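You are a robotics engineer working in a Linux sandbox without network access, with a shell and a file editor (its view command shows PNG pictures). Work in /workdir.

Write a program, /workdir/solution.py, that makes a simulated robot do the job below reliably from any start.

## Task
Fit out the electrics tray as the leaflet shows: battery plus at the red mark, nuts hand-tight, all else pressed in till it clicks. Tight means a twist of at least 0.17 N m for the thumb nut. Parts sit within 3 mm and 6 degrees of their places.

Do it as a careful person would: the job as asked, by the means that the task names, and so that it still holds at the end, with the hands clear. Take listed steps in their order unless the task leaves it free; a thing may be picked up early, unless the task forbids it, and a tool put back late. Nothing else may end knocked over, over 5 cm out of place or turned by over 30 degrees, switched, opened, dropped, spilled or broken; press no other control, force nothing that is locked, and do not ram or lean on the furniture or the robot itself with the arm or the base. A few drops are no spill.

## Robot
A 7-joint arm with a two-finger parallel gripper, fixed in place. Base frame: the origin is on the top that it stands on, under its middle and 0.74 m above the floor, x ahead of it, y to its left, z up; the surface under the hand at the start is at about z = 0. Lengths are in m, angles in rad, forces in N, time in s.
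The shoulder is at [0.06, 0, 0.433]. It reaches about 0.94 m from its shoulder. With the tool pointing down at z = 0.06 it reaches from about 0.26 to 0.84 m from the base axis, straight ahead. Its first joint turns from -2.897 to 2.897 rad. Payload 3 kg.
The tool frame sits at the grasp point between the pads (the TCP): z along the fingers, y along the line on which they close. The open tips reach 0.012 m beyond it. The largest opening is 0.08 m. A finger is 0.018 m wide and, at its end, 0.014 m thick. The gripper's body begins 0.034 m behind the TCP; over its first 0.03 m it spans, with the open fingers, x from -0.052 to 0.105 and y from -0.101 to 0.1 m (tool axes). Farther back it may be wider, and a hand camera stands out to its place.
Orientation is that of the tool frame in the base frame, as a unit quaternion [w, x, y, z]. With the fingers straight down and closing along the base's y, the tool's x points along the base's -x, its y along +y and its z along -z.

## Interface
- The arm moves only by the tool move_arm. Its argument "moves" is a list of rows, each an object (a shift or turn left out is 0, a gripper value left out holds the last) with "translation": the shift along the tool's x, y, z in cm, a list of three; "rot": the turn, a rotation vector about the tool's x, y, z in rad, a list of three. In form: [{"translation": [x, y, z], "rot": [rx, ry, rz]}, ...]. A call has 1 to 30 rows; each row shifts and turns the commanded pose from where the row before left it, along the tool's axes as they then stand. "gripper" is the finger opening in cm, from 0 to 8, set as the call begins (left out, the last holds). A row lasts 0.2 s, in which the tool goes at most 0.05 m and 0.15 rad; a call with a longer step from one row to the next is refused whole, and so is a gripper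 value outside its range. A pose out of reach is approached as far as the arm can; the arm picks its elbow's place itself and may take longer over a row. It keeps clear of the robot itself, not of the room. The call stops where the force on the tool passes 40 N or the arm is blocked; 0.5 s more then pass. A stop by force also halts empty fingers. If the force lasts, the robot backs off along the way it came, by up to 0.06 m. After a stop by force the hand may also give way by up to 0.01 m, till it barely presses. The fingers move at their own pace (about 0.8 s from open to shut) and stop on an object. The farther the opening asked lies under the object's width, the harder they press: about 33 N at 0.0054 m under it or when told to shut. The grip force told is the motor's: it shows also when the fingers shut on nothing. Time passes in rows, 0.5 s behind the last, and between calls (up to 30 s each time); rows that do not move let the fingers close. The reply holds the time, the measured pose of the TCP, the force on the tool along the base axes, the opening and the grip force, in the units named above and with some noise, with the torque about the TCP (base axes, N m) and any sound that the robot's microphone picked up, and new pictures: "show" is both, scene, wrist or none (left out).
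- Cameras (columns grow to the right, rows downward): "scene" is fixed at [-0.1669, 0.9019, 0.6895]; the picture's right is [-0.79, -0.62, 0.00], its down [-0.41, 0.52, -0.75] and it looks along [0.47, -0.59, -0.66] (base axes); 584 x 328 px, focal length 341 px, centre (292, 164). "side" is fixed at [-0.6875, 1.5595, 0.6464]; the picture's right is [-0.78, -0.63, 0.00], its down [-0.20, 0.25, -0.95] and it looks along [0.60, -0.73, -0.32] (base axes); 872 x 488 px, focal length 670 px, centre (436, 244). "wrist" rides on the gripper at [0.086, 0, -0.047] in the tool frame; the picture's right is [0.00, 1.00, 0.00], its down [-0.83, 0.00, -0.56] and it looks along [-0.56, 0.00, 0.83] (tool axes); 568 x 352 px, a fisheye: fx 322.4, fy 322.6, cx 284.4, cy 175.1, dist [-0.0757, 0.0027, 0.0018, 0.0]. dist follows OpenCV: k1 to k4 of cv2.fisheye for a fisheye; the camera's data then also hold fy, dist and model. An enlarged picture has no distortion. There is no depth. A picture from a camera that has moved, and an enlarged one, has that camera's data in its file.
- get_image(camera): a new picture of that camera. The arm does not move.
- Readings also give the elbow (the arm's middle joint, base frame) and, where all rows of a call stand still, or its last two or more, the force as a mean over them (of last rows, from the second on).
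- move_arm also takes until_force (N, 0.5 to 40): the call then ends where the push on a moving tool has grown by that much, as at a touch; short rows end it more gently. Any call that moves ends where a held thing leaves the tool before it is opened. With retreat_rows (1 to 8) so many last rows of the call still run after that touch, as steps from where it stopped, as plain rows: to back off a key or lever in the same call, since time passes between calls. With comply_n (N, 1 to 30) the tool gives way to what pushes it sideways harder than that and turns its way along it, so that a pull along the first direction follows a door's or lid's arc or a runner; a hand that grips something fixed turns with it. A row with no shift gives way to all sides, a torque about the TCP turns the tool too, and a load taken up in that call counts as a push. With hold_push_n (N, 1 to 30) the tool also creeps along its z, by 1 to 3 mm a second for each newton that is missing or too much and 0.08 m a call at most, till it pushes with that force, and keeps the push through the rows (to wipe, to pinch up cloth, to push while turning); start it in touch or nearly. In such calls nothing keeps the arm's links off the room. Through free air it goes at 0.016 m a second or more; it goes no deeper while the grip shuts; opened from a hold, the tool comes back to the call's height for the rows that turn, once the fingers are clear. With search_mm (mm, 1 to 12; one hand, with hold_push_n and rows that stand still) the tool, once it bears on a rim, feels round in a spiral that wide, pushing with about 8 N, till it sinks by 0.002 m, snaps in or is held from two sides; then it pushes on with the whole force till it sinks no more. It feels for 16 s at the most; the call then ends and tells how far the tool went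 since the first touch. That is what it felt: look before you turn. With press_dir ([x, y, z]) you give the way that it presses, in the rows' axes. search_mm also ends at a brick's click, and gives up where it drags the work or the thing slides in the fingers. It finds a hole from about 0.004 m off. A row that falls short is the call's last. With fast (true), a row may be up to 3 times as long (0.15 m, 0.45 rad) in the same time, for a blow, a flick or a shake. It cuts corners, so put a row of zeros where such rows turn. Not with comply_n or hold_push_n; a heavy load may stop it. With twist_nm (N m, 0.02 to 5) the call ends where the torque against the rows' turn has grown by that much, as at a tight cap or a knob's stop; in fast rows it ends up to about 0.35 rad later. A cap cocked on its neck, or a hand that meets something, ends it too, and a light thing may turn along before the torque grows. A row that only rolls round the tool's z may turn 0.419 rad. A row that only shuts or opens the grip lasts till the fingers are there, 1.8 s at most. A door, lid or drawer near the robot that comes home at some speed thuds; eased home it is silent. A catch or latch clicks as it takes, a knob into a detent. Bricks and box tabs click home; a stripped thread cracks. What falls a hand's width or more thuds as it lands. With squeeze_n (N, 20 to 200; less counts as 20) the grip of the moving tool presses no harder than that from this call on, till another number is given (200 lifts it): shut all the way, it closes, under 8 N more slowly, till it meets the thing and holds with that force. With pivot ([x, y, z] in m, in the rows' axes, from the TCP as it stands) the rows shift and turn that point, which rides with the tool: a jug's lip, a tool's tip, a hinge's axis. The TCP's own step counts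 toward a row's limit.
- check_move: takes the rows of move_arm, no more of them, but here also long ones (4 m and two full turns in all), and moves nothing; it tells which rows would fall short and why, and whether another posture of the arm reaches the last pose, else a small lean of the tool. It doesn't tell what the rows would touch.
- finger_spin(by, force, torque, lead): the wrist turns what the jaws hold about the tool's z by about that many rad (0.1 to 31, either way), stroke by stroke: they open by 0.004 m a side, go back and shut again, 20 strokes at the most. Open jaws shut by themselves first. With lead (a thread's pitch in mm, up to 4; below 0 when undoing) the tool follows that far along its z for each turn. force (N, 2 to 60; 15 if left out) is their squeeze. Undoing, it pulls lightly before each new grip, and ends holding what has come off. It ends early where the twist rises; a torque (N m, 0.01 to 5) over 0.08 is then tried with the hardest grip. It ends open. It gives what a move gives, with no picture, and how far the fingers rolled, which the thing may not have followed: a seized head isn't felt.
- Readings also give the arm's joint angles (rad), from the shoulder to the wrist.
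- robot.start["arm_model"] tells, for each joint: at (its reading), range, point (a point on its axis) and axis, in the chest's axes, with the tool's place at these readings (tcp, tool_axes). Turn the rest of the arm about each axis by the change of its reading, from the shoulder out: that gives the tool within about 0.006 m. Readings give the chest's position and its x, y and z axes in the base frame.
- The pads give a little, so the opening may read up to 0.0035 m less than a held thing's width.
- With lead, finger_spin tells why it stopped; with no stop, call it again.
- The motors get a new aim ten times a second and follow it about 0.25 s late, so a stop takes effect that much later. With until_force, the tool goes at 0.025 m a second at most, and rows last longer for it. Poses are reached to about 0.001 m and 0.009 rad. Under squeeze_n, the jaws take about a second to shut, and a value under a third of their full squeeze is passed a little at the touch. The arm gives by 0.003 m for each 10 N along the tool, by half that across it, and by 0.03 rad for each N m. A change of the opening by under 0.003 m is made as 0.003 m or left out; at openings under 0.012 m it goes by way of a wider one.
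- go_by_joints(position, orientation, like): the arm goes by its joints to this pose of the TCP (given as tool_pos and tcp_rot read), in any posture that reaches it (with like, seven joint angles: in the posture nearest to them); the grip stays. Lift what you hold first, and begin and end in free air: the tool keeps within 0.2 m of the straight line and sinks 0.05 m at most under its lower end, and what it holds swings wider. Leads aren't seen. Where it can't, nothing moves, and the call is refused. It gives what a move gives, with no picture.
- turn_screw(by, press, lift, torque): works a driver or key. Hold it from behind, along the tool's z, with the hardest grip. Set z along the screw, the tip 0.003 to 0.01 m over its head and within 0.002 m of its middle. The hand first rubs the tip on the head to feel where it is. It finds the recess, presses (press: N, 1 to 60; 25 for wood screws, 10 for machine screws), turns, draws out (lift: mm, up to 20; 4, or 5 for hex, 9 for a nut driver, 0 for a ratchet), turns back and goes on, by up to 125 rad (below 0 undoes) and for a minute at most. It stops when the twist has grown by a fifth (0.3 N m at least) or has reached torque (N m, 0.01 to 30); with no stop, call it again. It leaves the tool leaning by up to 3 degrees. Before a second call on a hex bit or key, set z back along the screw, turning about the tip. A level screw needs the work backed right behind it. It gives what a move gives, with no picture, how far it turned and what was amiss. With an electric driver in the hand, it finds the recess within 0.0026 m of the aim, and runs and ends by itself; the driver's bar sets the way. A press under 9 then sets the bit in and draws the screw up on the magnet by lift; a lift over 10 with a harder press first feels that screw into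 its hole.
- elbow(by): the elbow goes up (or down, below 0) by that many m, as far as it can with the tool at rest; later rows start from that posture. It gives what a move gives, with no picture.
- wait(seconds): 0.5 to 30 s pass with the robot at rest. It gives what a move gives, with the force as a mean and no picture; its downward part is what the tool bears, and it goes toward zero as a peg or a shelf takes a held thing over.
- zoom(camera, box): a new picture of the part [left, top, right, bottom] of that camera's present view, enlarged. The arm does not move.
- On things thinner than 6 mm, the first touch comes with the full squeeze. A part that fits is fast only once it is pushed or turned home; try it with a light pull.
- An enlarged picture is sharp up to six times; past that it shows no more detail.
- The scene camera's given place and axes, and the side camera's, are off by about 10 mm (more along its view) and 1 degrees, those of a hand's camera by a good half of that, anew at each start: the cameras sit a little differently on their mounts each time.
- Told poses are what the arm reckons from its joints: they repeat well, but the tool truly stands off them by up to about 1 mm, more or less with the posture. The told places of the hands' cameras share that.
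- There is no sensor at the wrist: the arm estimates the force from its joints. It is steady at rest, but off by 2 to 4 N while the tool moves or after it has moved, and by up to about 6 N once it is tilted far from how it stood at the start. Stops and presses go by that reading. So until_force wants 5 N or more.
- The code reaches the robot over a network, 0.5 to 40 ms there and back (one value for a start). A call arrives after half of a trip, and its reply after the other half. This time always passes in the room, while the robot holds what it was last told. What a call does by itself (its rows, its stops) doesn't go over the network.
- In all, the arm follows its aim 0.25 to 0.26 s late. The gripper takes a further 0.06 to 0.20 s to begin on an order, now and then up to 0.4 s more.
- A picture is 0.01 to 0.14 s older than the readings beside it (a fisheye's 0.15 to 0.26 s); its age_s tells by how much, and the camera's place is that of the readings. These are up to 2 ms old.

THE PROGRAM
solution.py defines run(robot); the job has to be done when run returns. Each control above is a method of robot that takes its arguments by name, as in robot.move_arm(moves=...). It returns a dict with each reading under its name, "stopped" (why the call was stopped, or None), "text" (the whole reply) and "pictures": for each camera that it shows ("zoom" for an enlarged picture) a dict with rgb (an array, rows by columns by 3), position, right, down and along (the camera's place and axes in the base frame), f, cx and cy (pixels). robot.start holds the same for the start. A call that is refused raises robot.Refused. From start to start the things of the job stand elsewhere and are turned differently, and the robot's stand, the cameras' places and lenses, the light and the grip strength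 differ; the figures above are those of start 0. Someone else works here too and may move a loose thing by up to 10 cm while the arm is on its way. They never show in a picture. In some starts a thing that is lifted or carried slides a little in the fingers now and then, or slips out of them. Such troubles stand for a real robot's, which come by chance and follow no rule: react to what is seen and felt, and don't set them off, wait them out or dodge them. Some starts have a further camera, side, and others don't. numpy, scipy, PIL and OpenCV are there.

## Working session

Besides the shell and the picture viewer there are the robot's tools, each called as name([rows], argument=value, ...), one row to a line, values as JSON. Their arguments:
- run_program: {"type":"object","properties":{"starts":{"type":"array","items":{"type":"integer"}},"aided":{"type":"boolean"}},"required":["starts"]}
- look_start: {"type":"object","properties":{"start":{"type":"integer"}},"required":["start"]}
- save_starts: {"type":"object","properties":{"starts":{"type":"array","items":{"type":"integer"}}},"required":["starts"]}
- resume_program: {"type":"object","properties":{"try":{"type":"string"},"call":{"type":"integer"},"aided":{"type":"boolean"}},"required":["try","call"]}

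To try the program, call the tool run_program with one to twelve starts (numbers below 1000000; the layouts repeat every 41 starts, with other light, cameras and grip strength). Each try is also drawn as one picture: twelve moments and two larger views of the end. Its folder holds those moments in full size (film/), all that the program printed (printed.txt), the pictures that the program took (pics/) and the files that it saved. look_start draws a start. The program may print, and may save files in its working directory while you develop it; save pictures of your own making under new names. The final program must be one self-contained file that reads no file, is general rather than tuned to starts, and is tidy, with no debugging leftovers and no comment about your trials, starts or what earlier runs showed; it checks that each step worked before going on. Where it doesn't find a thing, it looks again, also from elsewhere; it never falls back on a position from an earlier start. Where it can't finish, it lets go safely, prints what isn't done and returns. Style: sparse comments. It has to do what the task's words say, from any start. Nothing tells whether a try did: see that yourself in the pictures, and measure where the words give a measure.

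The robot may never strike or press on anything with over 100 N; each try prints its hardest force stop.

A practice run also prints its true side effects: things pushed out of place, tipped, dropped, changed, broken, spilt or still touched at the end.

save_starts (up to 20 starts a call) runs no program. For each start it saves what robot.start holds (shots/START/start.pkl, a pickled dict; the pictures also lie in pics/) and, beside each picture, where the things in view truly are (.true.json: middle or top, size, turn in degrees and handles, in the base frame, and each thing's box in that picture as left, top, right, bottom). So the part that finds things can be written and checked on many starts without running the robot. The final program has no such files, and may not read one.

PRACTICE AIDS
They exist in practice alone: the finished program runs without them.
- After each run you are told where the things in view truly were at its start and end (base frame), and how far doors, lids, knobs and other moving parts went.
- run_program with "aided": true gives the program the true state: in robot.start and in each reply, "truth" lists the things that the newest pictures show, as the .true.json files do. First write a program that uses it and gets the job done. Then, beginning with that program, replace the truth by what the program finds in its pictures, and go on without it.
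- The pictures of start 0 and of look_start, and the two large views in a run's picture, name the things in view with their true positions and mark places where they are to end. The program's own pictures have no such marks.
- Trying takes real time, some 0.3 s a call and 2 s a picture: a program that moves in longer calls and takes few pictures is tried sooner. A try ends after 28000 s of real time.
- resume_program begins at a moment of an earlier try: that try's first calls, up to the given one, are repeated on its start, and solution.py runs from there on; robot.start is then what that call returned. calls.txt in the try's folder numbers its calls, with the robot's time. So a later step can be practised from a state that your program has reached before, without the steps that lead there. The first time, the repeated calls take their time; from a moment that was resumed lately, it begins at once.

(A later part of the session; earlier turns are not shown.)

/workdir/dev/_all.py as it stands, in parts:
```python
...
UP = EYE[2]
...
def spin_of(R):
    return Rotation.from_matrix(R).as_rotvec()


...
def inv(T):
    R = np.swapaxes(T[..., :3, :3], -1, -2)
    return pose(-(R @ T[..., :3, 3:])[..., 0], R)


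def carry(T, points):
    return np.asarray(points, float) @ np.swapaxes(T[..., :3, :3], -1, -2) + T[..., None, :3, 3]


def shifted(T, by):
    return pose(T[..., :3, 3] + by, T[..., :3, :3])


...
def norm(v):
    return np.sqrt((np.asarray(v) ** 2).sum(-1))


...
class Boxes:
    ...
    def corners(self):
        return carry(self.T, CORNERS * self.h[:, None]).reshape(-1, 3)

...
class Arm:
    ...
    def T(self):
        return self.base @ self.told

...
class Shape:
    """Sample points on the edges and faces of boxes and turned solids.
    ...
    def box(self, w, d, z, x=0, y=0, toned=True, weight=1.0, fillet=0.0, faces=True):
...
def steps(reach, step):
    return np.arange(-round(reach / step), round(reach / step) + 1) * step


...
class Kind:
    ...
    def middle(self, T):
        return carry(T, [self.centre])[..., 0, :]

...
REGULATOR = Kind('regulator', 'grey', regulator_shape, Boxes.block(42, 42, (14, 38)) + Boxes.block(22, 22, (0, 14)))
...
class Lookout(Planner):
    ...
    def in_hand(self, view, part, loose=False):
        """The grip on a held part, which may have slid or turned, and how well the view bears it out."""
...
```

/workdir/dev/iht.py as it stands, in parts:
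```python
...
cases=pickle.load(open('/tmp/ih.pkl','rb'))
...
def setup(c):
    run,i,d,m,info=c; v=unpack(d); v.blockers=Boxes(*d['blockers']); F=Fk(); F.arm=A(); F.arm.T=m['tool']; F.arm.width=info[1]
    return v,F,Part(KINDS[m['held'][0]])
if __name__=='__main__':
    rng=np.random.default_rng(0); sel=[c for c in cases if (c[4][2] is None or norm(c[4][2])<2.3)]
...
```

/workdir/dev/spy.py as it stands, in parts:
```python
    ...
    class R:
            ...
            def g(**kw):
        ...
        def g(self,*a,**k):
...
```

View /workdir/viz/a.png

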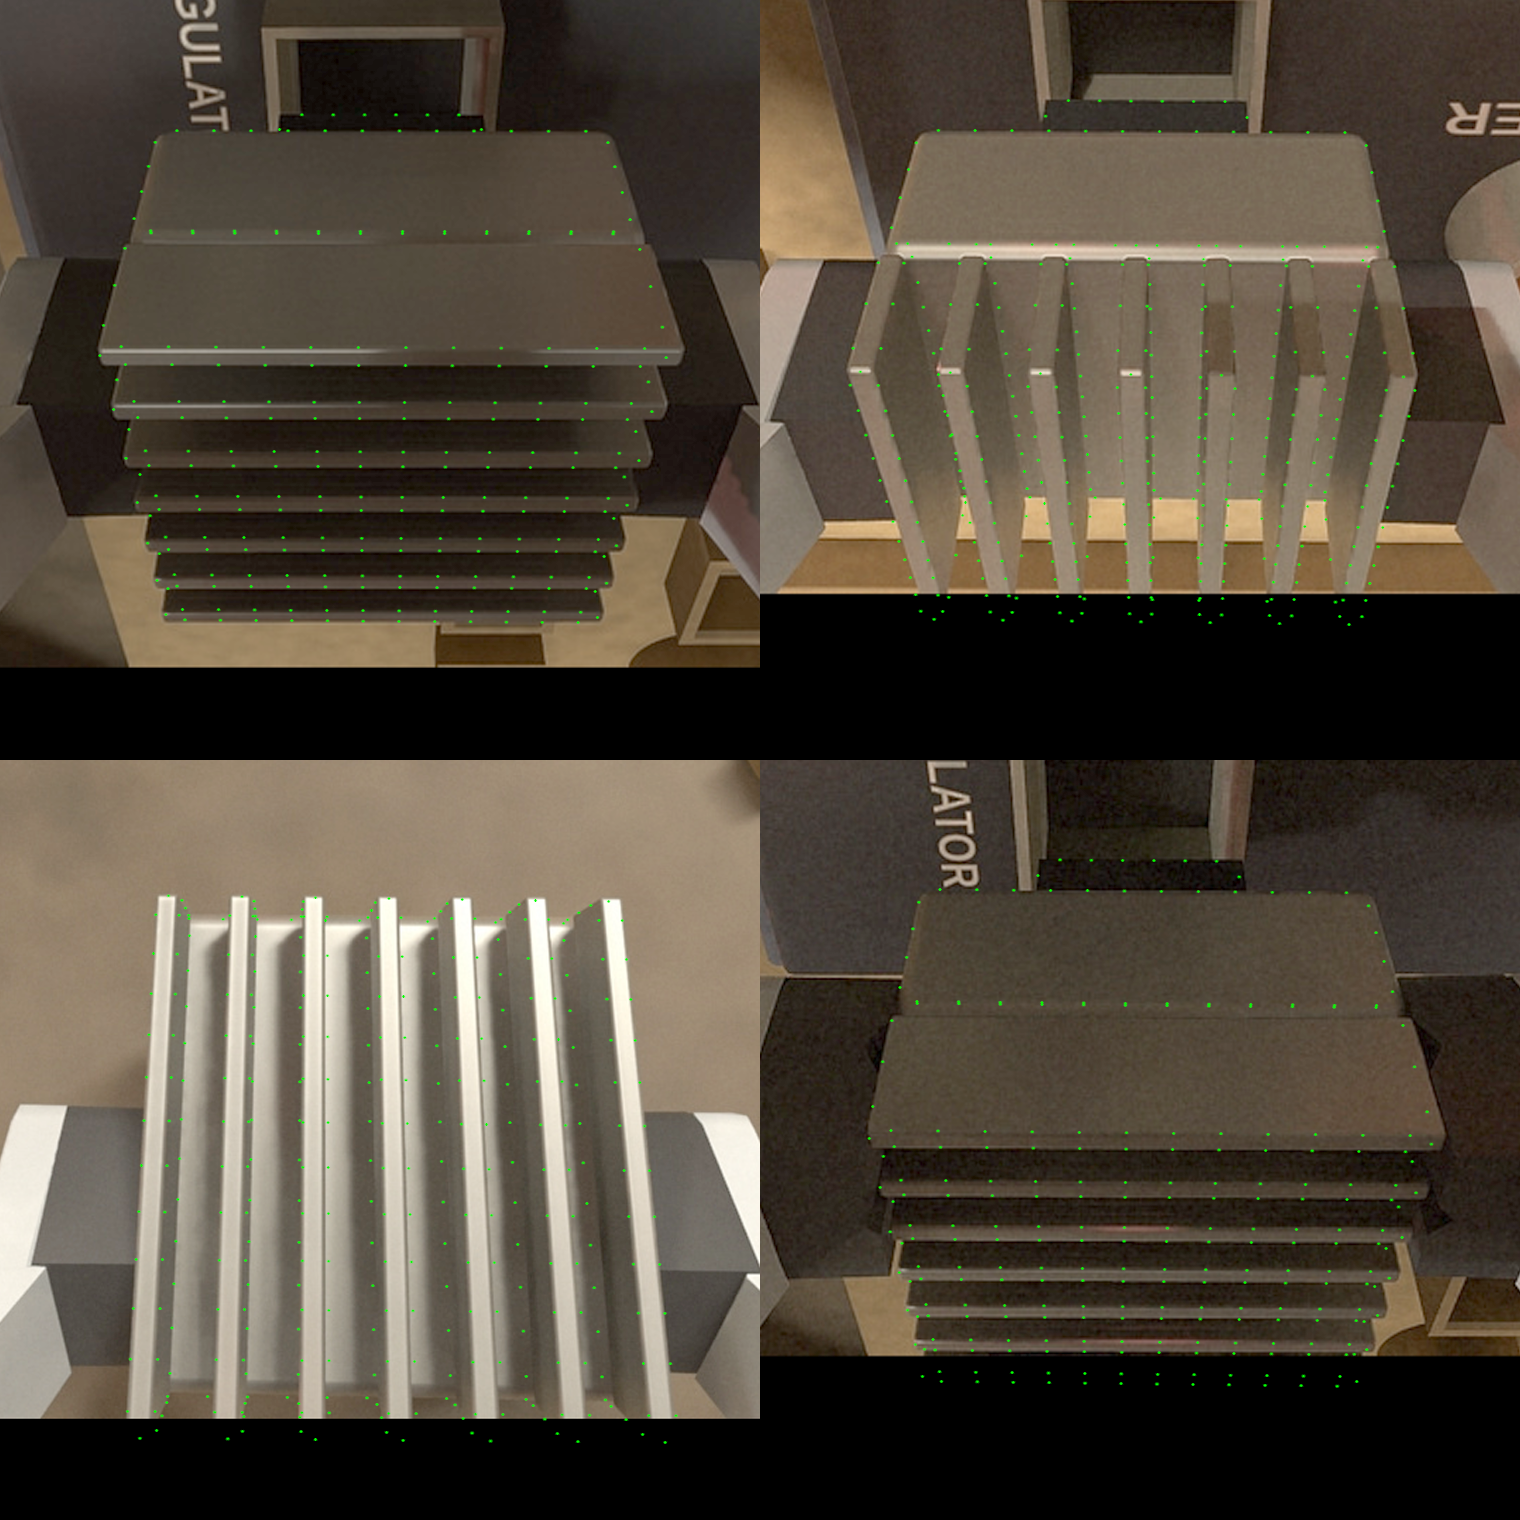

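```bash
cd /workdir/dev; export OMP_NUM_THREADS=1 OPENBLAS_NUM_THREADS=1; cat > t82.py <<'E'
from iht import *
def model(base=(42,14,28,1.2),fin=(2,42,28,38,0.3),wi=0.35,wo=0.8,wend=None):
    def build(shape):
        shape.box(22, 22, (0, 14), fillet=0.6).box(base[0],base[0],base[1:3],toned=False,faces=False,fillet=base[3])
        for x in steps(20, 20/3):
            first, inner = len(shape.p), abs(x) < 19
            shape.box(fin[0],fin[1],fin[2:4],x,toned=False,weight=wi if inner else wo,faces=False,fillet=fin[4])
            shape.kind[first:] = shape.MARK if inner else shape.CREASE
            if wend:
                i=first+np.nonzero(abs(shape.t[first:,2])>0.9)[0]; shape.weight[i]*=wend/(wi if inner else wo)
        return shape
    return build(Shape(np.clip(REGULATOR.radius/9,2,4),0.8*42))
ids=[35,92,130,138,164,218,263,421,445,458,514,533,584,596,713,888,926,942,1151,1190,1237,1284,1316,1353,1399,1466,1540,1541,1555,1588,1632,1667,1668,1710,1711,1712,1748,33,1272,694]
def run(shape,ids,slides=((0,0),)):
    REGULATOR.shape=shape; out=[]
    for n in ids:
        c=cases[n]; v,F,p=setup(c); H=inv(c[3]['G2']); R=F.arm.T[:3,:3]
        true=REGULATOR.middle(H)+R.T@(H[:3,:3]@0*UP if 0 else -c[4][2])
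        bb=(REGULATOR.corners.min(0)+REGULATOR.corners.max(0))/2
        tb=carry(H,[bb])[0]-R.T@c[4][2]
        for s in slides:
            H0=H.copy()
            if abs(H[2,2])>0.97 and n not in(926,1667,1668,138,694): H0[:3,:3]=np.round(H[:3,:3])
            H0=shifted(H0,tb-carry(H0,[bb])[0]+(s[0],0,s[1])); p.G=inv(H0)
            G,sc=Lookout.in_hand(F,v,p); H2=inv(G)
            out.append(np.r_[n,carry(H2,[bb])[0]-tb,np.degrees(spin_of(H2[:3,:3]@H0[:3,:3].T))[1],sc,REGULATOR.middle(H2)[1],abs(H[0,0])>0.5])
    return np.array(out)
def rep(name,o):
    for k in(0,1):
        a=o[o[:,-1]==k]; bad=norm(a[:,1:4])>3.2; g=a[~bad]
        print(name,'across' if k else 'along ','n',len(a),'bad',a[bad,0].astype(int),'mean',g[:,1:7].mean(0),'sd',g[:,1:7].std(0),flush=True)
if __name__=='__main__':
    old=REGULATOR.shape
    if sys.argv[1]=='0':
        rep('old',run(old,ids)); rep('new',run(model(),ids))
    else:
        rep('ends',run(model(wend=1),ids)); rep('sharp',run(model(fin=(2,42,28,38,0),wend=1),ids))
E
python3 t82.py 0 > /tmp/o0 & sleep 3; python3 t82.py 1 > /tmp/o1; wait; cat /tmp/o0 /tmp/o1
```

```text
old along  n 24 bad [] mean [-0.21 -0.02 -0.46 -0.52  1.53 -0.19] sd [0.58 0.52 0.55 0.87 0.08 0.76]
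old across n 16 bad [596 694] mean [-0.7  -0.67  0.02 -1.24  1.48  0.02] sd [0.82 0.77 0.63 1.04 0.1  0.76]
new along  n 24 bad [] mean [-0.47  0.01  0.13 -0.53  1.51 -0.18] sd [0.57 0.56 0.32 1.02 0.06 0.76]
new across n 16 bad [596 694] mean [-0.32 -0.63  0.05 -1.    1.49  0.08] sd [0.67 0.71 0.56 0.88 0.05 0.76]
ends along  n 24 bad [] mean [-0.42  0.01  0.12 -0.37  1.53 -0.18] sd [0.56 0.56 0.32 0.96 0.06 0.75]
ends across n 16 bad [694] mean [-0.29 -0.62 -0.03 -1.04  1.5  -0.  ] sd [0.68 0.68 0.51 0.87 0.05 0.8 ]
sharp along  n 24 bad [] mean [-0.44 -0.    0.12 -0.44  1.54 -0.19] sd [0.56 0.56 0.35 0.91 0.05 0.76]
sharp across n 16 bad [694] mean [-0.88 -0.57  0.43 -0.98  1.5   0.05] sd [0.97 0.68 0.67 0.82 0.05 0.78]
```

```bash
cd /workdir/dev; export OMP_NUM_THREADS=1 OPENBLAS_NUM_THREADS=1; cat > t83.py <<'E'
from t82 import *
sl=[(7,0),(-7,-3),(12,-5),(-4,-9),(0,0)]
ac=[n for n in ids if abs(inv(cases[n][3]['G2'])[0,0])>0.5]
if sys.argv[1]=='0':
    rep('old',run(REGULATOR.shape,ac,sl)); o=run(model(wend=1),ac,sl); rep('ends',o); print(o[4::5].round(1))
else:
    rep('ends2',run(model(wend=1.5,wi=0.2),ac,sl));rep('ends3',run(model(wend=2.5,wi=0.2),ac,sl))
E
python3 t83.py 0 > /tmp/o0 & sleep 3; python3 t83.py 1 > /tmp/o1; wait; cat /tmp/o0 /tmp/o1
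```

```text
old along  n 0 bad [] mean [nan nan nan nan nan nan] sd [nan nan nan nan nan nan]
old across n 80 bad [ 164  164  263  263  421  421  596  596  942  942 1237 1237 1237 1540 1540 1540 1541 1555 1588 1711 1711 1712  694  694  694  694  694] mean [-0.85 -0.65  0.17 -0.94  1.41 -0.  ] sd [1.02 0.68 0.89 0.7  0.11 0.82]
ends along  n 0 bad [] mean [nan nan nan nan nan nan] sd [nan nan nan nan nan nan]
ends across n 80 bad [ 164  263  263  421  421  421  596  596  942  942 1540 1540 1540 1541  694  694  694  694  694] mean [-0.31 -0.73  0.05 -1.02  1.39 -0.03] sd [0.8  0.62 0.6  0.89 0.09 0.81]
[[ 164.    -1.8    0.1    1.1   -0.5    1.5    1.2    1. ]
 [ 263.    -0.4   -0.5    0.2    0.1    1.6   -0.2    1. ]
 [ 421.    -1.1    0.4    0.3   -0.1    1.5    0.4    1. ]
 [ 596.    -1.    -0.5   -0.2   -1.2    1.5   -1.1    1. ]
 [ 942.    -0.6    1.1    0.2   -0.2    1.5   -1.1    1. ]
 [1190.     0.1   -1.3   -0.7   -1.3    1.5    1.     1. ]
 [1237.     0.5   -1.5   -0.6   -1.6    1.4   -0.6    1. ]
 [1540.    -0.    -1.2    0.1   -1.6    1.5    0.8    1. ]
 [1541.     0.6   -0.6   -0.5   -2.8    1.5    0.9    1. ]
 [1555.     0.6   -1.3   -0.7   -1.9    1.4    0.4    1. ]
 [1588.    -0.8   -0.4   -0.2   -1.6    1.6    0.5    1. ]
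 [1632.    -0.4   -0.9    0.9   -0.1    1.5   -1.4    1. ]
 [1711.     0.3   -0.8   -0.4   -1.5    1.4   -0.7    1. ]
 [1712.     0.3   -1.    -0.    -1.7    1.5   -0.3    1. ]
 [1748.    -0.6   -0.8    0.2    0.3    1.6    0.2    1. ]
 [ 694.    -0.2    0.9  -17.4   -1.9    1.2    1.5    1. ]]
ends2 along  n 0 bad [] mean [nan nan nan nan nan nan] sd [nan nan nan nan nan nan]
ends2 across n 80 bad [ 164  263  263  263  421  421  596  596  942  942  942 1540 1540 1711 1748  694  694  694  694] mean [-0.23 -0.68 -0.16 -1.12  1.4   0.1 ] sd [0.78 0.64 0.69 1.52 0.1  0.8 ]
ends3 along  n 0 bad [] mean [nan nan nan nan nan nan] sd [nan nan nan nan nan nan]
ends3 across n 80 bad [ 164  263  263  263  263  596  942  942 1237 1540 1711 1748  694  694  694  694  694] mean [-0.27 -0.63 -0.11 -1.27  1.43  0.1 ] sd [0.87 0.7  0.6  1.06 0.09 0.81]/workdir/dev/t82.py:31: RuntimeWarning: Mean of empty slice.
  print(name,'across' if k else 'along ','n',len(a),'bad',a[bad,0].astype(int),'mean',g[:,1:7].mean(0),'sd',g[:,1:7].std(0),flush=True)
numpy/_core/_methods.py:136: RuntimeWarning: invalid value encountered in divide
  ret = um.true_divide(
numpy/_core/_methods.py:222: RuntimeWarning: Degrees of freedom <= 0 for slice
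  ret = _var(a, axis=axis, dtype=dtype, out=out, ddof=ddof,
numpy/_core/_methods.py:180: RuntimeWarning: invalid value encountered in divide
  arrmean = um.true_divide(arrmean, div, out=arrmean,
numpy/_core/_methods.py:211: RuntimeWarning: invalid value encountered in divide
  ret = um.true_divide(
/workdir/dev/t82.py:31: RuntimeWarning: Mean of empty slice.
  print(name,'across' if k else 'along ','n',len(a),'bad',a[bad,0].astype(int),'mean',g[:,1:7].mean(0),'sd',g[:,1:7].std(0),flush=True)
numpy/_core/_methods.py:136: RuntimeWarning: invalid value encountered in divide
  ret = um.true_divide(
numpy/_core/_methods.py:222: RuntimeWarning: Degrees of freedom <= 0 for slice
  ret = _var(a, axis=axis, dtype=dtype, out=out, ddof=ddof,
numpy/_core/_methods.py:180: RuntimeWarning: invalid value encountered in divide
  arrmean = um.true_divide(arrmean, div, out=arrmean,
numpy/_core/_methods.py:211: RuntimeWarning: invalid value encountered in divide
  ret = um.true_divide(
```

```bash
cd /workdir; cat src/62_planner.py
```

```text
class Seat:
    """A place that takes a part from above. The part is clear of it while its foot is over entry."""

    def __init__(self, kind, x, y, foot, entry):
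        self.kind, self.T, self.entry = kind, pose((x, y, foot)), entry
        self.clicks = kind not in (BATTERY, BAR, NUT)
        self.part, self.clicked, self.tries, self.doubts = None, False, 0, 0

    def poses(self, G):
        """For each grip, the poses in which to let go of the part, and their costs."""
        ends = self.T @ pose(R=rot(2, around(24 if self.kind.round else self.kind.fold)))
        tilt = np.arccos(np.clip(-G[:, 2, 2], -1, 1))
        cost = np.where(tilt < 0.8, 4.5 * tilt + 3 * tilt ** 2, np.inf)
        if self.kind is NUT:
            cost = np.where(tilt < 0.1, cost + norm(G[:, :2, 3]), np.inf)
        return np.broadcast_to(ends, (len(G),) + ends.shape), np.outer(cost, np.ones(len(ends)))

    def miss(self, T):
        """How far a part at T is from sitting here: sideways, upwards and by turn."""
        d = T[:3, 3] - self.T[:3, 3]
        turns = [angle_between(T[:3, 2], UP)]
        if not self.kind.round:
            turns = [norm(spin_of(rot(2, yaw) @ T[:3, :3])) for yaw in around(self.kind.fold)]
        return norm(d[:2]), d[2], min(turns)

    def takes(self, T):
        """Whether a part at T has entered far enough to be pressed home."""
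        aside, _, turn = self.miss(T)
        return aside < 3.5 and T[2, 3] < self.entry - 1 and turn < (0.3 if self.clicks else 0.08)

    def has(self, T):
        aside, above, turn = self.miss(T)
        return aside < 2.5 and above < 2 and turn < 0.12


class Slot(Seat):
    """An empty holder, or a gap between sockets, that keeps a fuse upright while the hand takes a new grip."""

    def poses(self, G):
        yaw, lean, past = grid((0, PI), steps(0.2, 0.1), (0, 3.5)).T
        ends = pose(self.T[:3, 3] + 7 * UP, rot(2, yaw) @ rot(1, lean)) @ pose(-7 * UP)
        P = ends @ G[:, None]
        tips = P[..., 2, 3] + TIP * P[..., 2, 2] - abs(P[..., 2, :2]) @ (9, 24)
        lift = np.maximum(self.entry + 1.2 - past - tips, 0.8)
        tilt = np.arccos(np.clip(-P[..., 2, 2], -1, 1))
        cost = 0.12 * np.maximum(lift - 2, 0) ** 2 + 15 * lean ** 2 + tilt + 3 * (abs(G[:, None, 1, 1]) < 0.9)
        return shifted(ends, lift[..., None] * UP), np.where((lift < 7) & (tilt < 1.1), cost, np.inf)


class Lever(Seat):
    """Where the blades of a fuse get behind another that lies in a pocket."""

    def __init__(self, kind, trapped):
        T, self.wall = max(levers(trapped.kind, trapped.T), key=lambda item: item[0])[1:]
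        super().__init__(kind, 0, 0, 0, T[2, 3] + 15)
        self.T, self.trapped = T, trapped

    def poses(self, G):
        ends, cost = super().poses(G)
        return ends, np.where(abs(G[:, None, 0, 1]) > 0.9, cost, np.inf)

    def arc(self):
        """The way of the blades' tips as they tip the fuse up against the wall."""
        angles = np.linspace(0, 1.5, 8)
        return np.outer(self.wall - 17.5 * np.cos(angles), self.T[:3, 0]) + np.outer(17.5 * np.sin(angles), UP)


def levers(kind, lying):
    """The places behind a fuse that lies in a pocket: how good each is, its pose, and how far ahead the wall is."""
    if kind not in FUSES.values() or lying is None or abs(lying[2, 0]) < 0.6:
        return []
    middle, found = carry(lying, [9.5 * UP])[0], []
    for x, y, w, d, floor in POCKETS:
        centre, half = np.array([x, y, floor + 0.9]), np.array([w, d or w, 22]) / 2 - 3
        if (abs(middle - centre) < half).all():
            for R in rot(2, around(4) if d else np.arctan2(lying[1, 1], lying[0, 1]) + around(2)):
                wall, side = half @ abs(R[:, :2]) if d else (np.sqrt(half[0] ** 2 - 90), 10.5)
                aside = np.clip((middle - centre) @ R[:, 1], 10.5 - side, side - 10.5)
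                back = np.arange(2, 17, 0.25)
                T = pose(centre + aside * R[:, 1] - np.outer(back, R[:, 0]), R)
                gaps = clearance(FUSE_BOXES, T, NESTS + kind.boxes.at(lying)).min(1).clip(None, 1.8)
                i = gaps.argmax()
                hand = T[i] @ pose(26 * UP, tool(around(2) + PI / 2))
                blocked = clearance(HAND, hand, FITTINGS).min(1).max() < 2
                found.append((gaps[i] + 4 * abs(R[:, 0] @ lying[:3, 1]) - 3 * blocked, T[i], back[i] + wall))
    return found


class Part:
    """T is None while the part is lost or held. A sure part can be reached for without a closer look."""

    def __init__(self, kind):
        self.kind, self.T, self.G, self.seat = kind, None, None, None
        self.sure = False
        self.last = None
        self.moves = self.parks = self.setbacks = 0
        self.mirages = Boxes()

    @property
    def trapped(self):
        return bool(levers(self.kind, self.T))

    @property
    def centred(self):
        """The grip as the fingers have it: they have some play on the hand, and go with the part."""
        reach = carry(inv(self.G), self.kind.corners)[:, 1]
        return self.G @ pose(EYE[1] * (reach.max() + reach.min()) / 2)

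    def remoteness(self, seat):
        if self.T is None:
            return np.inf
        return norm(self.T[:3, 3] - seat.T[:3, 3]) + 300 * self.setbacks - 900 * (self.moves > 0 or seat.takes(self.T))


class Plan:
    """A pinch (the tool at P, coming from the direction way) and the pose that the part ends in; or a push."""

    def __init__(self, cost=np.inf, **details):
        self.cost, self.goal, self.push, self.path = cost, None, None, None
        self.__dict__.update(details)


def cheaper(*plans):
    return min(plans, key=lambda plan: plan.cost)


def rest_poses(kind, G):
    """For each grip, the ways to set the part on a floor, and how far each is from ready to be fitted.

    The last three ways are to let go of it just over the floor, so that it topples."""
    ups = np.r_[EYE, -EYE] * np.ones((len(G), 1, 1))
    fuse = kind in FUSES.values()
    left = np.tile((6, 9, 11, 6, 9, np.inf) if fuse else (4, 4, 0, 4, 4, 11.0), (len(G), 1))
    if kind.round:
        ups[:, 0] = unit(np.cross(G[:, :3, 1], UP) + 1e-6 * G[:, :3, 0] * (1, 1, 0))
        ups[:, 3] = -ups[:, 0]
        left[:, [1, 4]] = np.inf
    axis = np.cross(ups, UP) + 1e-9 * EYE[0]
    R = spin((unit(axis) * angle_between(ups, UP)[..., None]).reshape(-1, 3)).reshape(len(G), -1, 3, 3)
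    T = pose(R=np.concatenate([R, tool(0, steps(0.6, 0.6)) @ inv(G)[:, None, :3, :3]], 1))
    T = shifted(T, -kind.middle(T) * (1, 1, 0) - kind.lowest(T)[..., None] * UP)
    P = T[:, 6:] @ G[:, None]
    fall = np.maximum(abs(P[..., 2, :3]) @ (9, 0, TIP) + 0.6 - P[..., 2, 3], 0)
    T[:, 6:, 2, 3] += fall
    return T, np.c_[left, np.where(abs(T[:, 6:, 2, 0]) > 0.55, 8 + 0.2 * fall, 14) if fuse else 12 + 0.1 * fall]


def fingertips(point):
    """Poses and openings in which the end of one finger, or of both, bears on a point; and how unsure each is."""
    spots = [(0, x, y, 0) for x in (0, 6, -6, 11, -11) for y in (0, 4, -4, 10, -10, 16, -16)]
    spots += [(tilt, x, y, 0) for tilt in steps(0.9, 0.3) if tilt for x in steps(4.5, 4.5) for y in steps(10, 2.5)]
    spots += [(0, x, side * y, 28) for x in steps(4, 4) for y in (18, 21, 24) for side in (-1, 1)]
    yaw, tilt, x, y, width = np.array([(yaw, *spot) for yaw in around(24) for spot in spots]).T
    R = tool(yaw, tilt)
    contact = np.c_[x - 9 * np.sign(R[:, 2, 0].round(3)), y, np.full(len(x), TIP)]
    cost = abs(tilt) + (x / np.where(tilt, 4, 10)) ** 2 + np.where(width, 0.8 + (abs(y) - 21) ** 2 / 40, (y / 15) ** 2)
    return pose(point - (R @ contact[..., None])[..., 0], R), width, cost


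class Slides:
    """The shifts and turns along the floor that a fingertip can give a part, as cells of a lattice, and their costs."""

    def __init__(self, part, obstacles, strain):
        kind, T = part.kind, part.T
        middle, corners = kind.middle(T), carry(T, kind.corners)
        self.part, self.strain = part, strain
        self.lay_out(middle, 1.68 * (kind.radius < 18))
        self.ends = self.motions @ T
        gaps = clearance(kind.boxes, shifted(self.ends, 1.5 * UP), obstacles + GROUND, 1).min(1)
        self.rough = np.maximum(1 - gaps + min(gaps[self.start], 0), 0)
        self.rough[(self.rough > 2) | (ground_level(kind.middle(self.ends)) < ground_level(middle))] = np.inf
        self.cells = np.nonzero(self.spread(self.rough, [self.start], [0])[0] < np.inf)[0]
        flat = level_with(kind, T)[1] < 0.12
        tall = np.ptp(corners[:, 2]) > np.delete(np.ptp(kind.corners, axis=0), abs(T[2, :3]).argmax()).min()
        self.try_fingertips(np.r_[middle[:2], corners[:, 2].max()] if flat else corners[corners[:, 2].argmax()], obstacles)
        self.costs += STEP + 1 + 3 * (tall or not flat)

    def lay_out(self, middle, turn):
        line = np.cumsum((2, 2, 2, 3, 3, 3, 4, 4, 5, 5, 6, 6, 7, 7, 8, 8, 8, 8))
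        line = np.r_[-line[::-1], 0, line]
        cells = grid(line, line, steps(turn, 0.28))
        i = np.arange(len(cells)).reshape(len(line), len(line), -1)
        pairs = ((i[:-1], i[1:]), (i[:, :-1], i[:, 1:]), (i[..., :-1], i[..., 1:]),
                 (i[:-1, :-1], i[1:, 1:]), (i[1:, :-1], i[:-1, 1:]))
        self.a, self.b = (np.concatenate([side.ravel() for side in sides]) for sides in zip(*pairs))
        self.effort = norm((cells[self.a] - cells[self.b]) / (80, 80, 3))
        self.motions = pose(middle + cells * (1, 1, 0), rot(2, cells[:, 2])) @ pose(-middle)
        self.start = len(cells) // 2

    def spread(self, rough, sources, costs):
        """The least cost of getting from a source to each cell, and the cell before it on that way."""
        count = len(rough)
        effort = np.r_[self.effort * (1 + rough[self.a] + rough[self.b]), np.add(costs, 1e-6)]
        a, b, keep = np.r_[self.a, sources], np.r_[self.b, [count] * len(sources)], effort < np.inf
        least, before = dijkstra(csr_matrix((effort[keep], (a[keep], b[keep])), (count + 1,) * 2), False, count, True)
        return least[:-1], before

    def try_fingertips(self, point, obstacles):
        P, width, unsure = fingertips(point)
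        ways = np.where(P[:, 2, 2, None] > -0.9, -P[:, :3, 2], UP)
        unsure = unsure + passage(P, width, ways, obstacles, spare=0)
        self.costs, self.choice, self.tips = np.full(len(self.ends), np.inf), np.zeros(len(self.ends), int), []
        for _ in range(8):
            i, cost = cheapest(unsure, [lambda i: self.strain(P[i], ways[i])], 14)
            if i is None or (len(self.tips) > 1 and (self.costs[self.cells] < cost + 3).mean() > 0.5):
                break
            tight = np.full(len(self.ends), np.inf)
            tight[self.cells] = passage(self.motions[self.cells] @ P[i], width[i], UP, obstacles, length=0, spare=0)
            costs, before = self.spread(tight + self.rough, [self.start], [cost])
            self.choice[costs < self.costs], self.costs = len(self.tips), np.minimum(self.costs, costs)
            self.tips.append((P[i], ways[i], width[i], before))
            unsure[(abs(P - P[i])[:, :3] < (0.3, 0.3, 0.25, 5)).all((1, 2))] = np.inf
            unsure += 0.6 * (abs(P[:, :3, 1] @ P[i, :3, 1]) > 0.97)

    def some(self, count, limit=np.inf):
        """An even sample of the cells, of those under a cost if one is given."""
        return np.random.default_rng(0).permutation(self.cells[self.costs[self.cells] <= limit])[:count]

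    def plan(self, cell):
        (P, way, width, before), cells = self.tips[self.choice[cell]], [cell]
        while cells[0] != self.start:
            cells.insert(0, before[cells[0]])
        path = self.motions[cells] @ P
        return Plan(self.costs[cell] + max(self.strain(path[-1]) - 1, 0), part=self.part, P=P, way=way, width=width, path=path)


class Planner(Station):
    """Works out the next step for a part. Its goal is the seat, a slot, or a floor (None)."""

    def __init__(self, robot):
        super().__init__(robot)
        self.parts = []
        self.strains, self.slots = {}, {}
        self.failed = np.zeros((0, 4, 4))

    def boxes(self, *without):
        return sum([p.kind.boxes.at(p.T) for p in self.parts if p.T is not None and p not in without], Boxes())

    def obstacles(self):
        return self.fixed + self.loose + self.boxes()

    def around(self, *without):
        return self.furniture + self.boxes(*without)

    def shun(self, P):
        self.failed = np.r_[self.failed, P[None]]

    def strain(self, P, way=UP):
        """The cost of a pose of the tool: for the arm's posture, and for being like one that has failed."""
        key = (*np.round(P[:3, 3] / 20), *np.round(P[:3, 1:3].ravel() * 14), *np.round(way * 3))
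        if key not in self.strains:
            self.strains[key] = self.posture(P, [shifted(P, way * HOVER)], self.fixed)[1]
        unlike = (self.failed - P)[:, :3] / (0.5, 0.5, 0.5, 8)
        return self.strains[key] + 4 * np.exp(-(unlike ** 2).sum((1, 2))).sum()

    def good_slots(self, part, seat):
        """The best free slots for a fuse, each with the cost of going on from there to the seat."""
        if (part, seat) not in self.slots:
            found, tilts = [], np.tile(steps(0.6, 0.6), 2)
            for slot in (Slot(part.kind, *place) for place in SLOTS):
                if self.boxes().distance(slot.T[:3, 3] + 10 * UP).min(initial=99) > 6:
                    P = pose(slot.T[:3, 3] + 25 * UP, tool(around(2).repeat(3), tilts))
                    entering = min(passage(P, 19, UP, self.around(part)) + [self.strain(T) for T in P] + 4 * (tilts == 0))
                    onward = self.pinch(part, slot.T, seat, limit=12, goals=[seat]).cost if entering < 9 else np.inf
                    loose = slot.T[2, 3] == PLATE_TOP
                    onward += 2.5 * (loose and isinstance(seat, Lever)) * (1 + 3 * part.parks)
                    found.append((entering + onward + 0.7 * loose, slot, onward))
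            found.sort(key=lambda item: item[0])
            found = [(slot, onward) for cost, slot, onward in found if cost < np.inf]
            self.slots[part, seat] = found[:3] + [item for item in found[3:] if item[0].entry != found[0][0].entry][:1]
        return self.slots[part, seat]

    def goals(self, part, seat):
        """The goals that lead towards the seat, and what is left to do after each."""
        slots = self.good_slots(part, seat) if seat and part.kind in FUSES.values() else []
        least = min([onward for _, onward in slots], default=0)
        slots = {slot: STEP + onward - least + part.parks for slot, onward in slots}
        return {**({seat: 3 - max(least, 3)} if seat else {}), **slots, None: 0}

    def goal_costs(self, part, goal, G, without=()):
        """The part's end poses for each grip; their first costs; and the slower costs of room and of the arm's strain."""
        if goal:
            obstacles, length = self.around(part, *without), goal.entry + 12 - goal.T[2, 3]
            return (*goal.poses(G), lambda P, width: passage(P, width, UP, obstacles, length=length), self.strain)
        ends, left = rest_poses(part.kind, G)
        tilt = np.arccos(np.clip(-(ends[..., 2, :3] * G[:, None, :3, 2]).sum(-1), -1, 1))
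        prior = np.where(tilt < 1.06, STEP + left + np.minimum(left, STEP) * 0.5 * part.moves + 0.4 * tilt ** 2, np.inf)
        return ends, prior, lambda P, width: passage(shifted(P, UP * 0.4), width, UP, Boxes(), FLOOR, 0), lambda P: 0.3

    def choose(self, part, grips, goal, left, limit, without):
        """The best pairing of a grip with one of the part's poses at the goal."""
        ends, prior, room, strain = self.goal_costs(part, goal, grips.G, without)
        count = prior.shape[1]

        def tools(index):
            i, j = np.divmod(index, count)
            return ends[i, j] @ grips.G[i], grips.width[i]

        extras = [lambda index: grips.access(index // count), lambda index: room(*tools(index)),
                  lambda index: self.strain(grips.P[index // count], grips.ways[index // count]) + strain(tools(index)[0])]
        best, cost = cheapest((prior + left + grips.cost[:, None]).ravel(), extras, limit)
        if best is None:
            return Plan()
        i, j = divmod(best, count)
        return Plan(cost, part=part, P=grips.P[i], G=grips.G[i], width=grips.width[i], way=grips.ways[i],
                    flush=grips.flush[i], end=ends[i, j], goal=goal)

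    def pinch(self, part, T, seat, without=(), limit=25.0, skew=True, goals=None):
        """The best way to take the part from T towards the seat, or out of the way if there is no seat."""
        goals = dict.fromkeys(goals, 0) if goals else self.goals(part, seat)
        rebate = STEP + 1 if part.kind in FUSES.values() and T[2, 2] < 0.6 else 0
        best, limit = Plan(), limit + rebate
        for skewed in (False, True)[:1 + skew]:
            if best.cost < STEP + 5 + rebate:
                break
            grips = Grips(part.kind, T, self.around(part, *without), skewed)
            for goal, left in goals.items():
                if len(grips.G) and (not skewed or not goal or goal.kind is COVER):
                    most = min(limit, best.cost, 12 + rebate if goal else np.inf)
                    best = cheaper(best, self.choose(part, grips, goal, left, most, without))
        best.cost -= rebate
        return best

    def ending(self, part, width, seat):
        """Where to take the part that is held."""
        best = Plan()
        for goal, left in self.goals(part, seat).items():
            ends, prior, room, strain = self.goal_costs(part, goal, part.centred[None])
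            P = ends[0] @ part.centred
            prior = prior[0] + left + (0.1 * norm(P[:, :3, 0] - self.arm.T[:3, 0]) if goal else STEP)
            i, cost = cheapest(prior, [lambda i: room(P[i], width), lambda i: strain(P[i])], best.cost)
            if i is not None:
                best = Plan(cost, end=ends[0, i], goal=goal)
        return best

    def free_spots(self, part, end, start, seat):
        """Places on a floor with room for the part, apart from each other, and their costs."""
        spots = floor_of((-440, 460, -260, 200), 20).reshape(-1, 3)
        size = norm(carry(end, part.kind.corners)[:, :2]).max()
        edge = rot(2, around(8))[:, :, 0] * (size + 10)
        flat = (ground_level(spots[:, None] + edge) == spots[:, 2:]).all(1)
        room = self.around(part).distance(spots + UP * 8).min(1) - size
        reach = norm(spots[:, :2] - self.arm.base[:2, 3])
        way = norm(spots - start) + (norm(spots - seat.T[:3, 3]) if seat else 0)
        cost = 20 / np.clip(room, 1, 70) + ((reach - 510) / 150) ** 2 + way / 500 + 0.5 * (spots[:, 2] == PLATE_TOP)
        cost[~flat | (room < 12)] = np.inf
        if not seat:
            cost += 3 * (spots[:, 2] == PLATE_TOP) + 3 * (norm(spots - start) < 110)
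        found = []
        while len(found) < 14 and cost.min() < np.inf:
            found.append((spots[cost.argmin()], cost.min()))
            cost[norm(spots - found[-1][0]) < 55] = np.inf
        return found

    def free_spot(self, part, end, width, start, seat):
        """Where to set down the part, which end gives on a floor, so that the next step is easy."""
        end = shifted(end, -UP * clearance(fingers(width, width + 6) + HAND, end @ part.G, FLOOR, 0).min())
        spots = self.free_spots(part, end, start, seat)
        T = np.reshape([pose(spot, rot(2, around(16))) @ end for spot, _ in spots], (-1, 4, 4))
        cost = np.repeat([c for _, c in spots], 16) + passage(shifted(T @ part.G, UP * 0.4), width, UP, self.around(part), spare=3)
        cost += [self.strain(P) if c < np.inf else 0 for P, c in zip(T @ part.G, cost)]
        if not np.isfinite(cost).any():
            raise Trouble('there is no free spot for the ' + part.kind.name)
        best, least = T[cost.argmin()], np.inf
        for looked in range(16 if seat else 0):
            i = cost.argmin()
            if cost[i] + max(1.5, 0.7 * looked) >= least or cost[i] == np.inf:
                break
            total = cost[i] + self.pinch(part, T[i], seat, limit=min(least - cost[i], 25), skew=False).cost
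            best, least = (T[i], total) if total < least else (best, least)
            cost[i] = np.inf
            cost += 0.5 * (abs(T - T[i])[:, :3, :3].max((1, 2)) < 0.5) + 0.2 * (norm(T[:, :3, 3] - T[i, :3, 3]) < 40)
        return best

    def shove(self, part, seat, without=(), limit=25.0):
        """The best push with shut fingers that brings the part to where it can be pinched."""
        kind, T = part.kind, part.T
        obstacles, corners = self.around(part, *without), carry(T, kind.corners)
        low, middle = corners[:, 2].min(), kind.middle(T)
        level = T[:3, abs(T[2, :3]).argmin()]
        heights = np.unique(np.minimum((1, 6, 11, 17), np.ptp(corners[:, 2]) - 3.5))
        best = Plan(limit)
        for heading in np.arctan2(level[1], level[0]) + around(4 if kind.radius > 40 else 8):
            d = rot(2, heading)[:, 0]
            far = np.arange(0, 100, 2.0)
            gaps = clearance(kind.boxes, shifted(T, np.outer(far, d) + UP), obstacles + GROUND).min(1)
            free = (gaps > min(gaps[0], 0.9) - 0.5) & (ground_level(middle + np.outer(far + 12, d)) >= low - 2)
            longest = far[np.cumprod(free).sum() - 1]
            yaw, tilt, height = grid(around(4), steps(0.98, 0.07), heights).T
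            R = tool(heading + yaw, tilt)
            P = pose(middle * (1, 1, 0) + np.outer(low + height + abs(R[:, 2]) @ (9, 14, TIP), UP), R)
            P = shifted(P, -R[:, :, 2] * (1, 1, 0) * TIP - d * (middle @ d - (corners @ d).min() + 40))
            for _ in range(5):
                P = shifted(P, np.outer(clearance(fingers(0, 0), P, kind.boxes.at(T), 40).min(1) - 2.5, d))
            ways = np.where(abs(tilt[:, None]) > 0.1, -R[:, :, 2], UP)
            ease, tight = STEP + 2 + 2 * abs(tilt) + 0.05 * height, passage(P, 0, ways, obstacles, spare=0)
            done = 0
            for length in sorted({min(v, longest) for v in (12, 22, 34, 48, 66, 90)} - {0, 2, 4}):
                for part_way in np.arange(length + 2.5, done, -8):
                    k = ease + tight < best.cost
                    tight[k] = np.maximum(tight[k], passage(shifted(P[k], d * part_way), 0, UP, obstacles, length=0, spare=0))
                done = length
                i, total = cheapest(ease + tight, [lambda i: self.strain(P[i], ways[i])], best.cost - 1)
                if i is None:
                    break
                total += length / 40
                total += self.pinch(part, shifted(T, d * length), seat, without, best.cost - total).cost
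                if total < best.cost:
                    best = Plan(total, part=part, P=P[i], way=ways[i], push=d * (length + 2.5))
        return best if best.cost < limit else Plan()

    def cramp(self, part, poses, obstacles):
        """A rough measure of how hard it is to pinch the part at each of the poses."""
        grips, middles = Grips(part.kind, part.T, Boxes(), False), part.kind.middle(poses)
        costs = grips.cost + grips.access(np.arange(len(grips.G)))
        order = np.argsort(costs)
        order = order[np.sort(np.unique(np.round(3 * grips.G[order, :3, 1:3]), axis=0, return_index=True)[1])]
        least = np.full(len(poses), 16.0)
        for i in order[:48]:
            k = np.nonzero(least > costs[i] + 0.5)[0]
            P = poses[k] @ grips.G[i]
            least[k] = np.minimum(least[k], grips.cost[i] + passage(P, grips.width[i], -P[:, :3, 2], obstacles))
        reach = norm(middles[:, :2] - self.arm.base[:2, 3])
        return (least + 60 / np.clip(obstacles.distance(middles).min(1) - part.kind.core.min(), 12, 70)
                + 400 / np.clip(self.scenery.distance(middles + 50 * UP).min(1), 10, 150)
                + np.maximum(abs(reach - 520) - 180, 0) / 20)

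    def drag(self, part, seat, without=(), limit=25.0):
        """The best slide to where the part can be pinched, or at least towards such a place."""
        obstacles, best = self.around(part, *without), Plan(limit)
        slides = Slides(part, obstacles, self.strain)
        if slides.costs.min() < limit:
            cells = np.unique(np.r_[slides.some(900), slides.some(600, limit), slides.start])
            left = 8 * slides.spread(slides.rough / 4, cells, self.cramp(part, slides.ends[cells], obstacles) / 8)[0]
            rank = 0.6 * slides.costs + left
            rank[slides.start] = np.inf
            for _ in range(4):
                k = rank.argmin()
                move = slides.plan(k) if rank[k] < np.inf else Plan()
                if move.cost < best.cost:
                    onward = self.pinch(part, slides.ends[k], seat, without, min(best.cost - move.cost, 15), skew=False).cost
                    move.cost += min(onward, 17 + rank[k] / 10 if left[k] < left[slides.start] - 0.3 else np.inf)
                    best = cheaper(best, move)
                rank[(abs(slides.ends - slides.ends[k])[:, :3] < (0.5, 0.5, 0.5, 15)).all((1, 2))] = np.inf
        return best if best.cost < limit else Plan()

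    def make_way(self, part):
        """A slide that leaves more room for a lever behind a fuse in a pocket, if it needs that."""
        def merit(T):
            return max((found[0] for found in levers(part.kind, T)), default=-np.inf)

        if merit(part.T) > 4.9:
            return None
        slides = Slides(part, self.around(part), self.strain)
        cells = slides.some(400, 20)
        gains = np.array([merit(T) for T in slides.ends[cells]]) - merit(part.T)
        if gains.max(initial=0) < 0.5:
            return None
        return slides.plan(cells[np.where(gains > 0.5, slides.costs[cells] - 4 * gains, np.inf).argmin()])

    def next_step(self, part, seat, depth=0):
        """What to do next to get the part to the seat or out of the way: this may be to move another part."""
        best = self.pinch(part, part.T, seat)
        if best.cost < 10 + 2 * part.moves:
            return best
        if depth < 2:
            best = cheaper(best, self.drag(part, seat, limit=min(best.cost, 38)))
        if depth == 0 and best.cost > 16:
            best = cheaper(best, self.shove(part, seat, limit=min(best.cost, 25)))
        sites = [part.kind.middle(part.T)] + ([seat.T[:3, 3]] if seat else [])
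        near = [(p.kind.boxes.at(p.T).distance(np.array(sites)).min(), p) for p in self.parts
                if p is not part and p.T is not None and not p.seat]
        near = [p for gap, p in sorted(near, key=lambda item: item[0]) if gap < 130][:5]
        for without in [[p] for p in near] + [near[:n] for n in range(2, len(near) + 1)]:
            limit = min(best.cost, 40) - (STEP + 2) * len(without)
            if depth > 1 or limit < 2 or (len(without) > 1 and best.cost < 20):
                break
            freed = self.pinch(part, part.T, seat, without, limit)
            if depth == 0 and min(best.cost, freed.cost) > 20 and (len(without) == len(near) or without[0] in near[:2]):
                freed = self.shove(part, seat, without, limit)
            if freed.cost < np.inf:
                plan = self.next_step(without[0], None, depth + 1)
                plan.cost += freed.cost + (STEP + 2) * (len(without) - 1) - 2
                best = cheaper(best, plan)
        return best

    def clearing(self, part):
        """The last resort: to take away the nearest thing, even one that is plugged in."""
        plugs = FUSES.values() if part.kind in FUSES.values() else (RELAY, FLASHER, REGULATOR, IGNITION)
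        gaps = {p: p.kind.boxes.at(p.T).distance(carry(part.T, part.kind.corners)).min() for p in self.parts
                if p is not part and p.T is not None and (not p.seat or p.kind in plugs)}
        for other in sorted(gaps, key=gaps.get):
            plan = self.pinch(other, other.T, None) if gaps[other] < 70 else Plan()
            if plan.cost < np.inf:
                return plan
        return Plan()


SLOTS = ([(x + 10, y, PLATE_TOP, top) for x, y, _, _, top in FUSE_SOCKETS[:-1]]
         + [(x, y, BOARD_TOP, top) for x, y, _, _, top in HOLDERS[:6]])


def leaflet():
    """The seats, step by step."""
    def plugs(kinds, sockets):
        return [Seat(kind, x, y, PLATE_TOP, top) for kind, (x, y, *_, top) in zip(kinds, sockets)]

    return [plugs([FUSES[amps] for amps in (5, 10, 15, 10, 20, 30)], FUSE_SOCKETS)[::-1],
            [Seat(COVER, -58, -48, PLATE_TOP, 44)],
            plugs((RELAY, RELAY, FLASHER), SOCKETS[6:8] + [ROUND_SOCKET]),
            plugs((REGULATOR, IGNITION), SOCKETS[8:]),
            [Seat(BATTERY, -45, 58, PLATE_TOP, 49)],
            [Seat(BAR, -45, 67, 110, STUD_TOP)],
            [Seat(NUT, x, y, 120, STUD_TOP) for x, y in STUDS],
            [Seat(RED_CAP, -85, 49, 111, 119), Seat(BLACK_CAP, -5, 49, 111, 119)]]
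```

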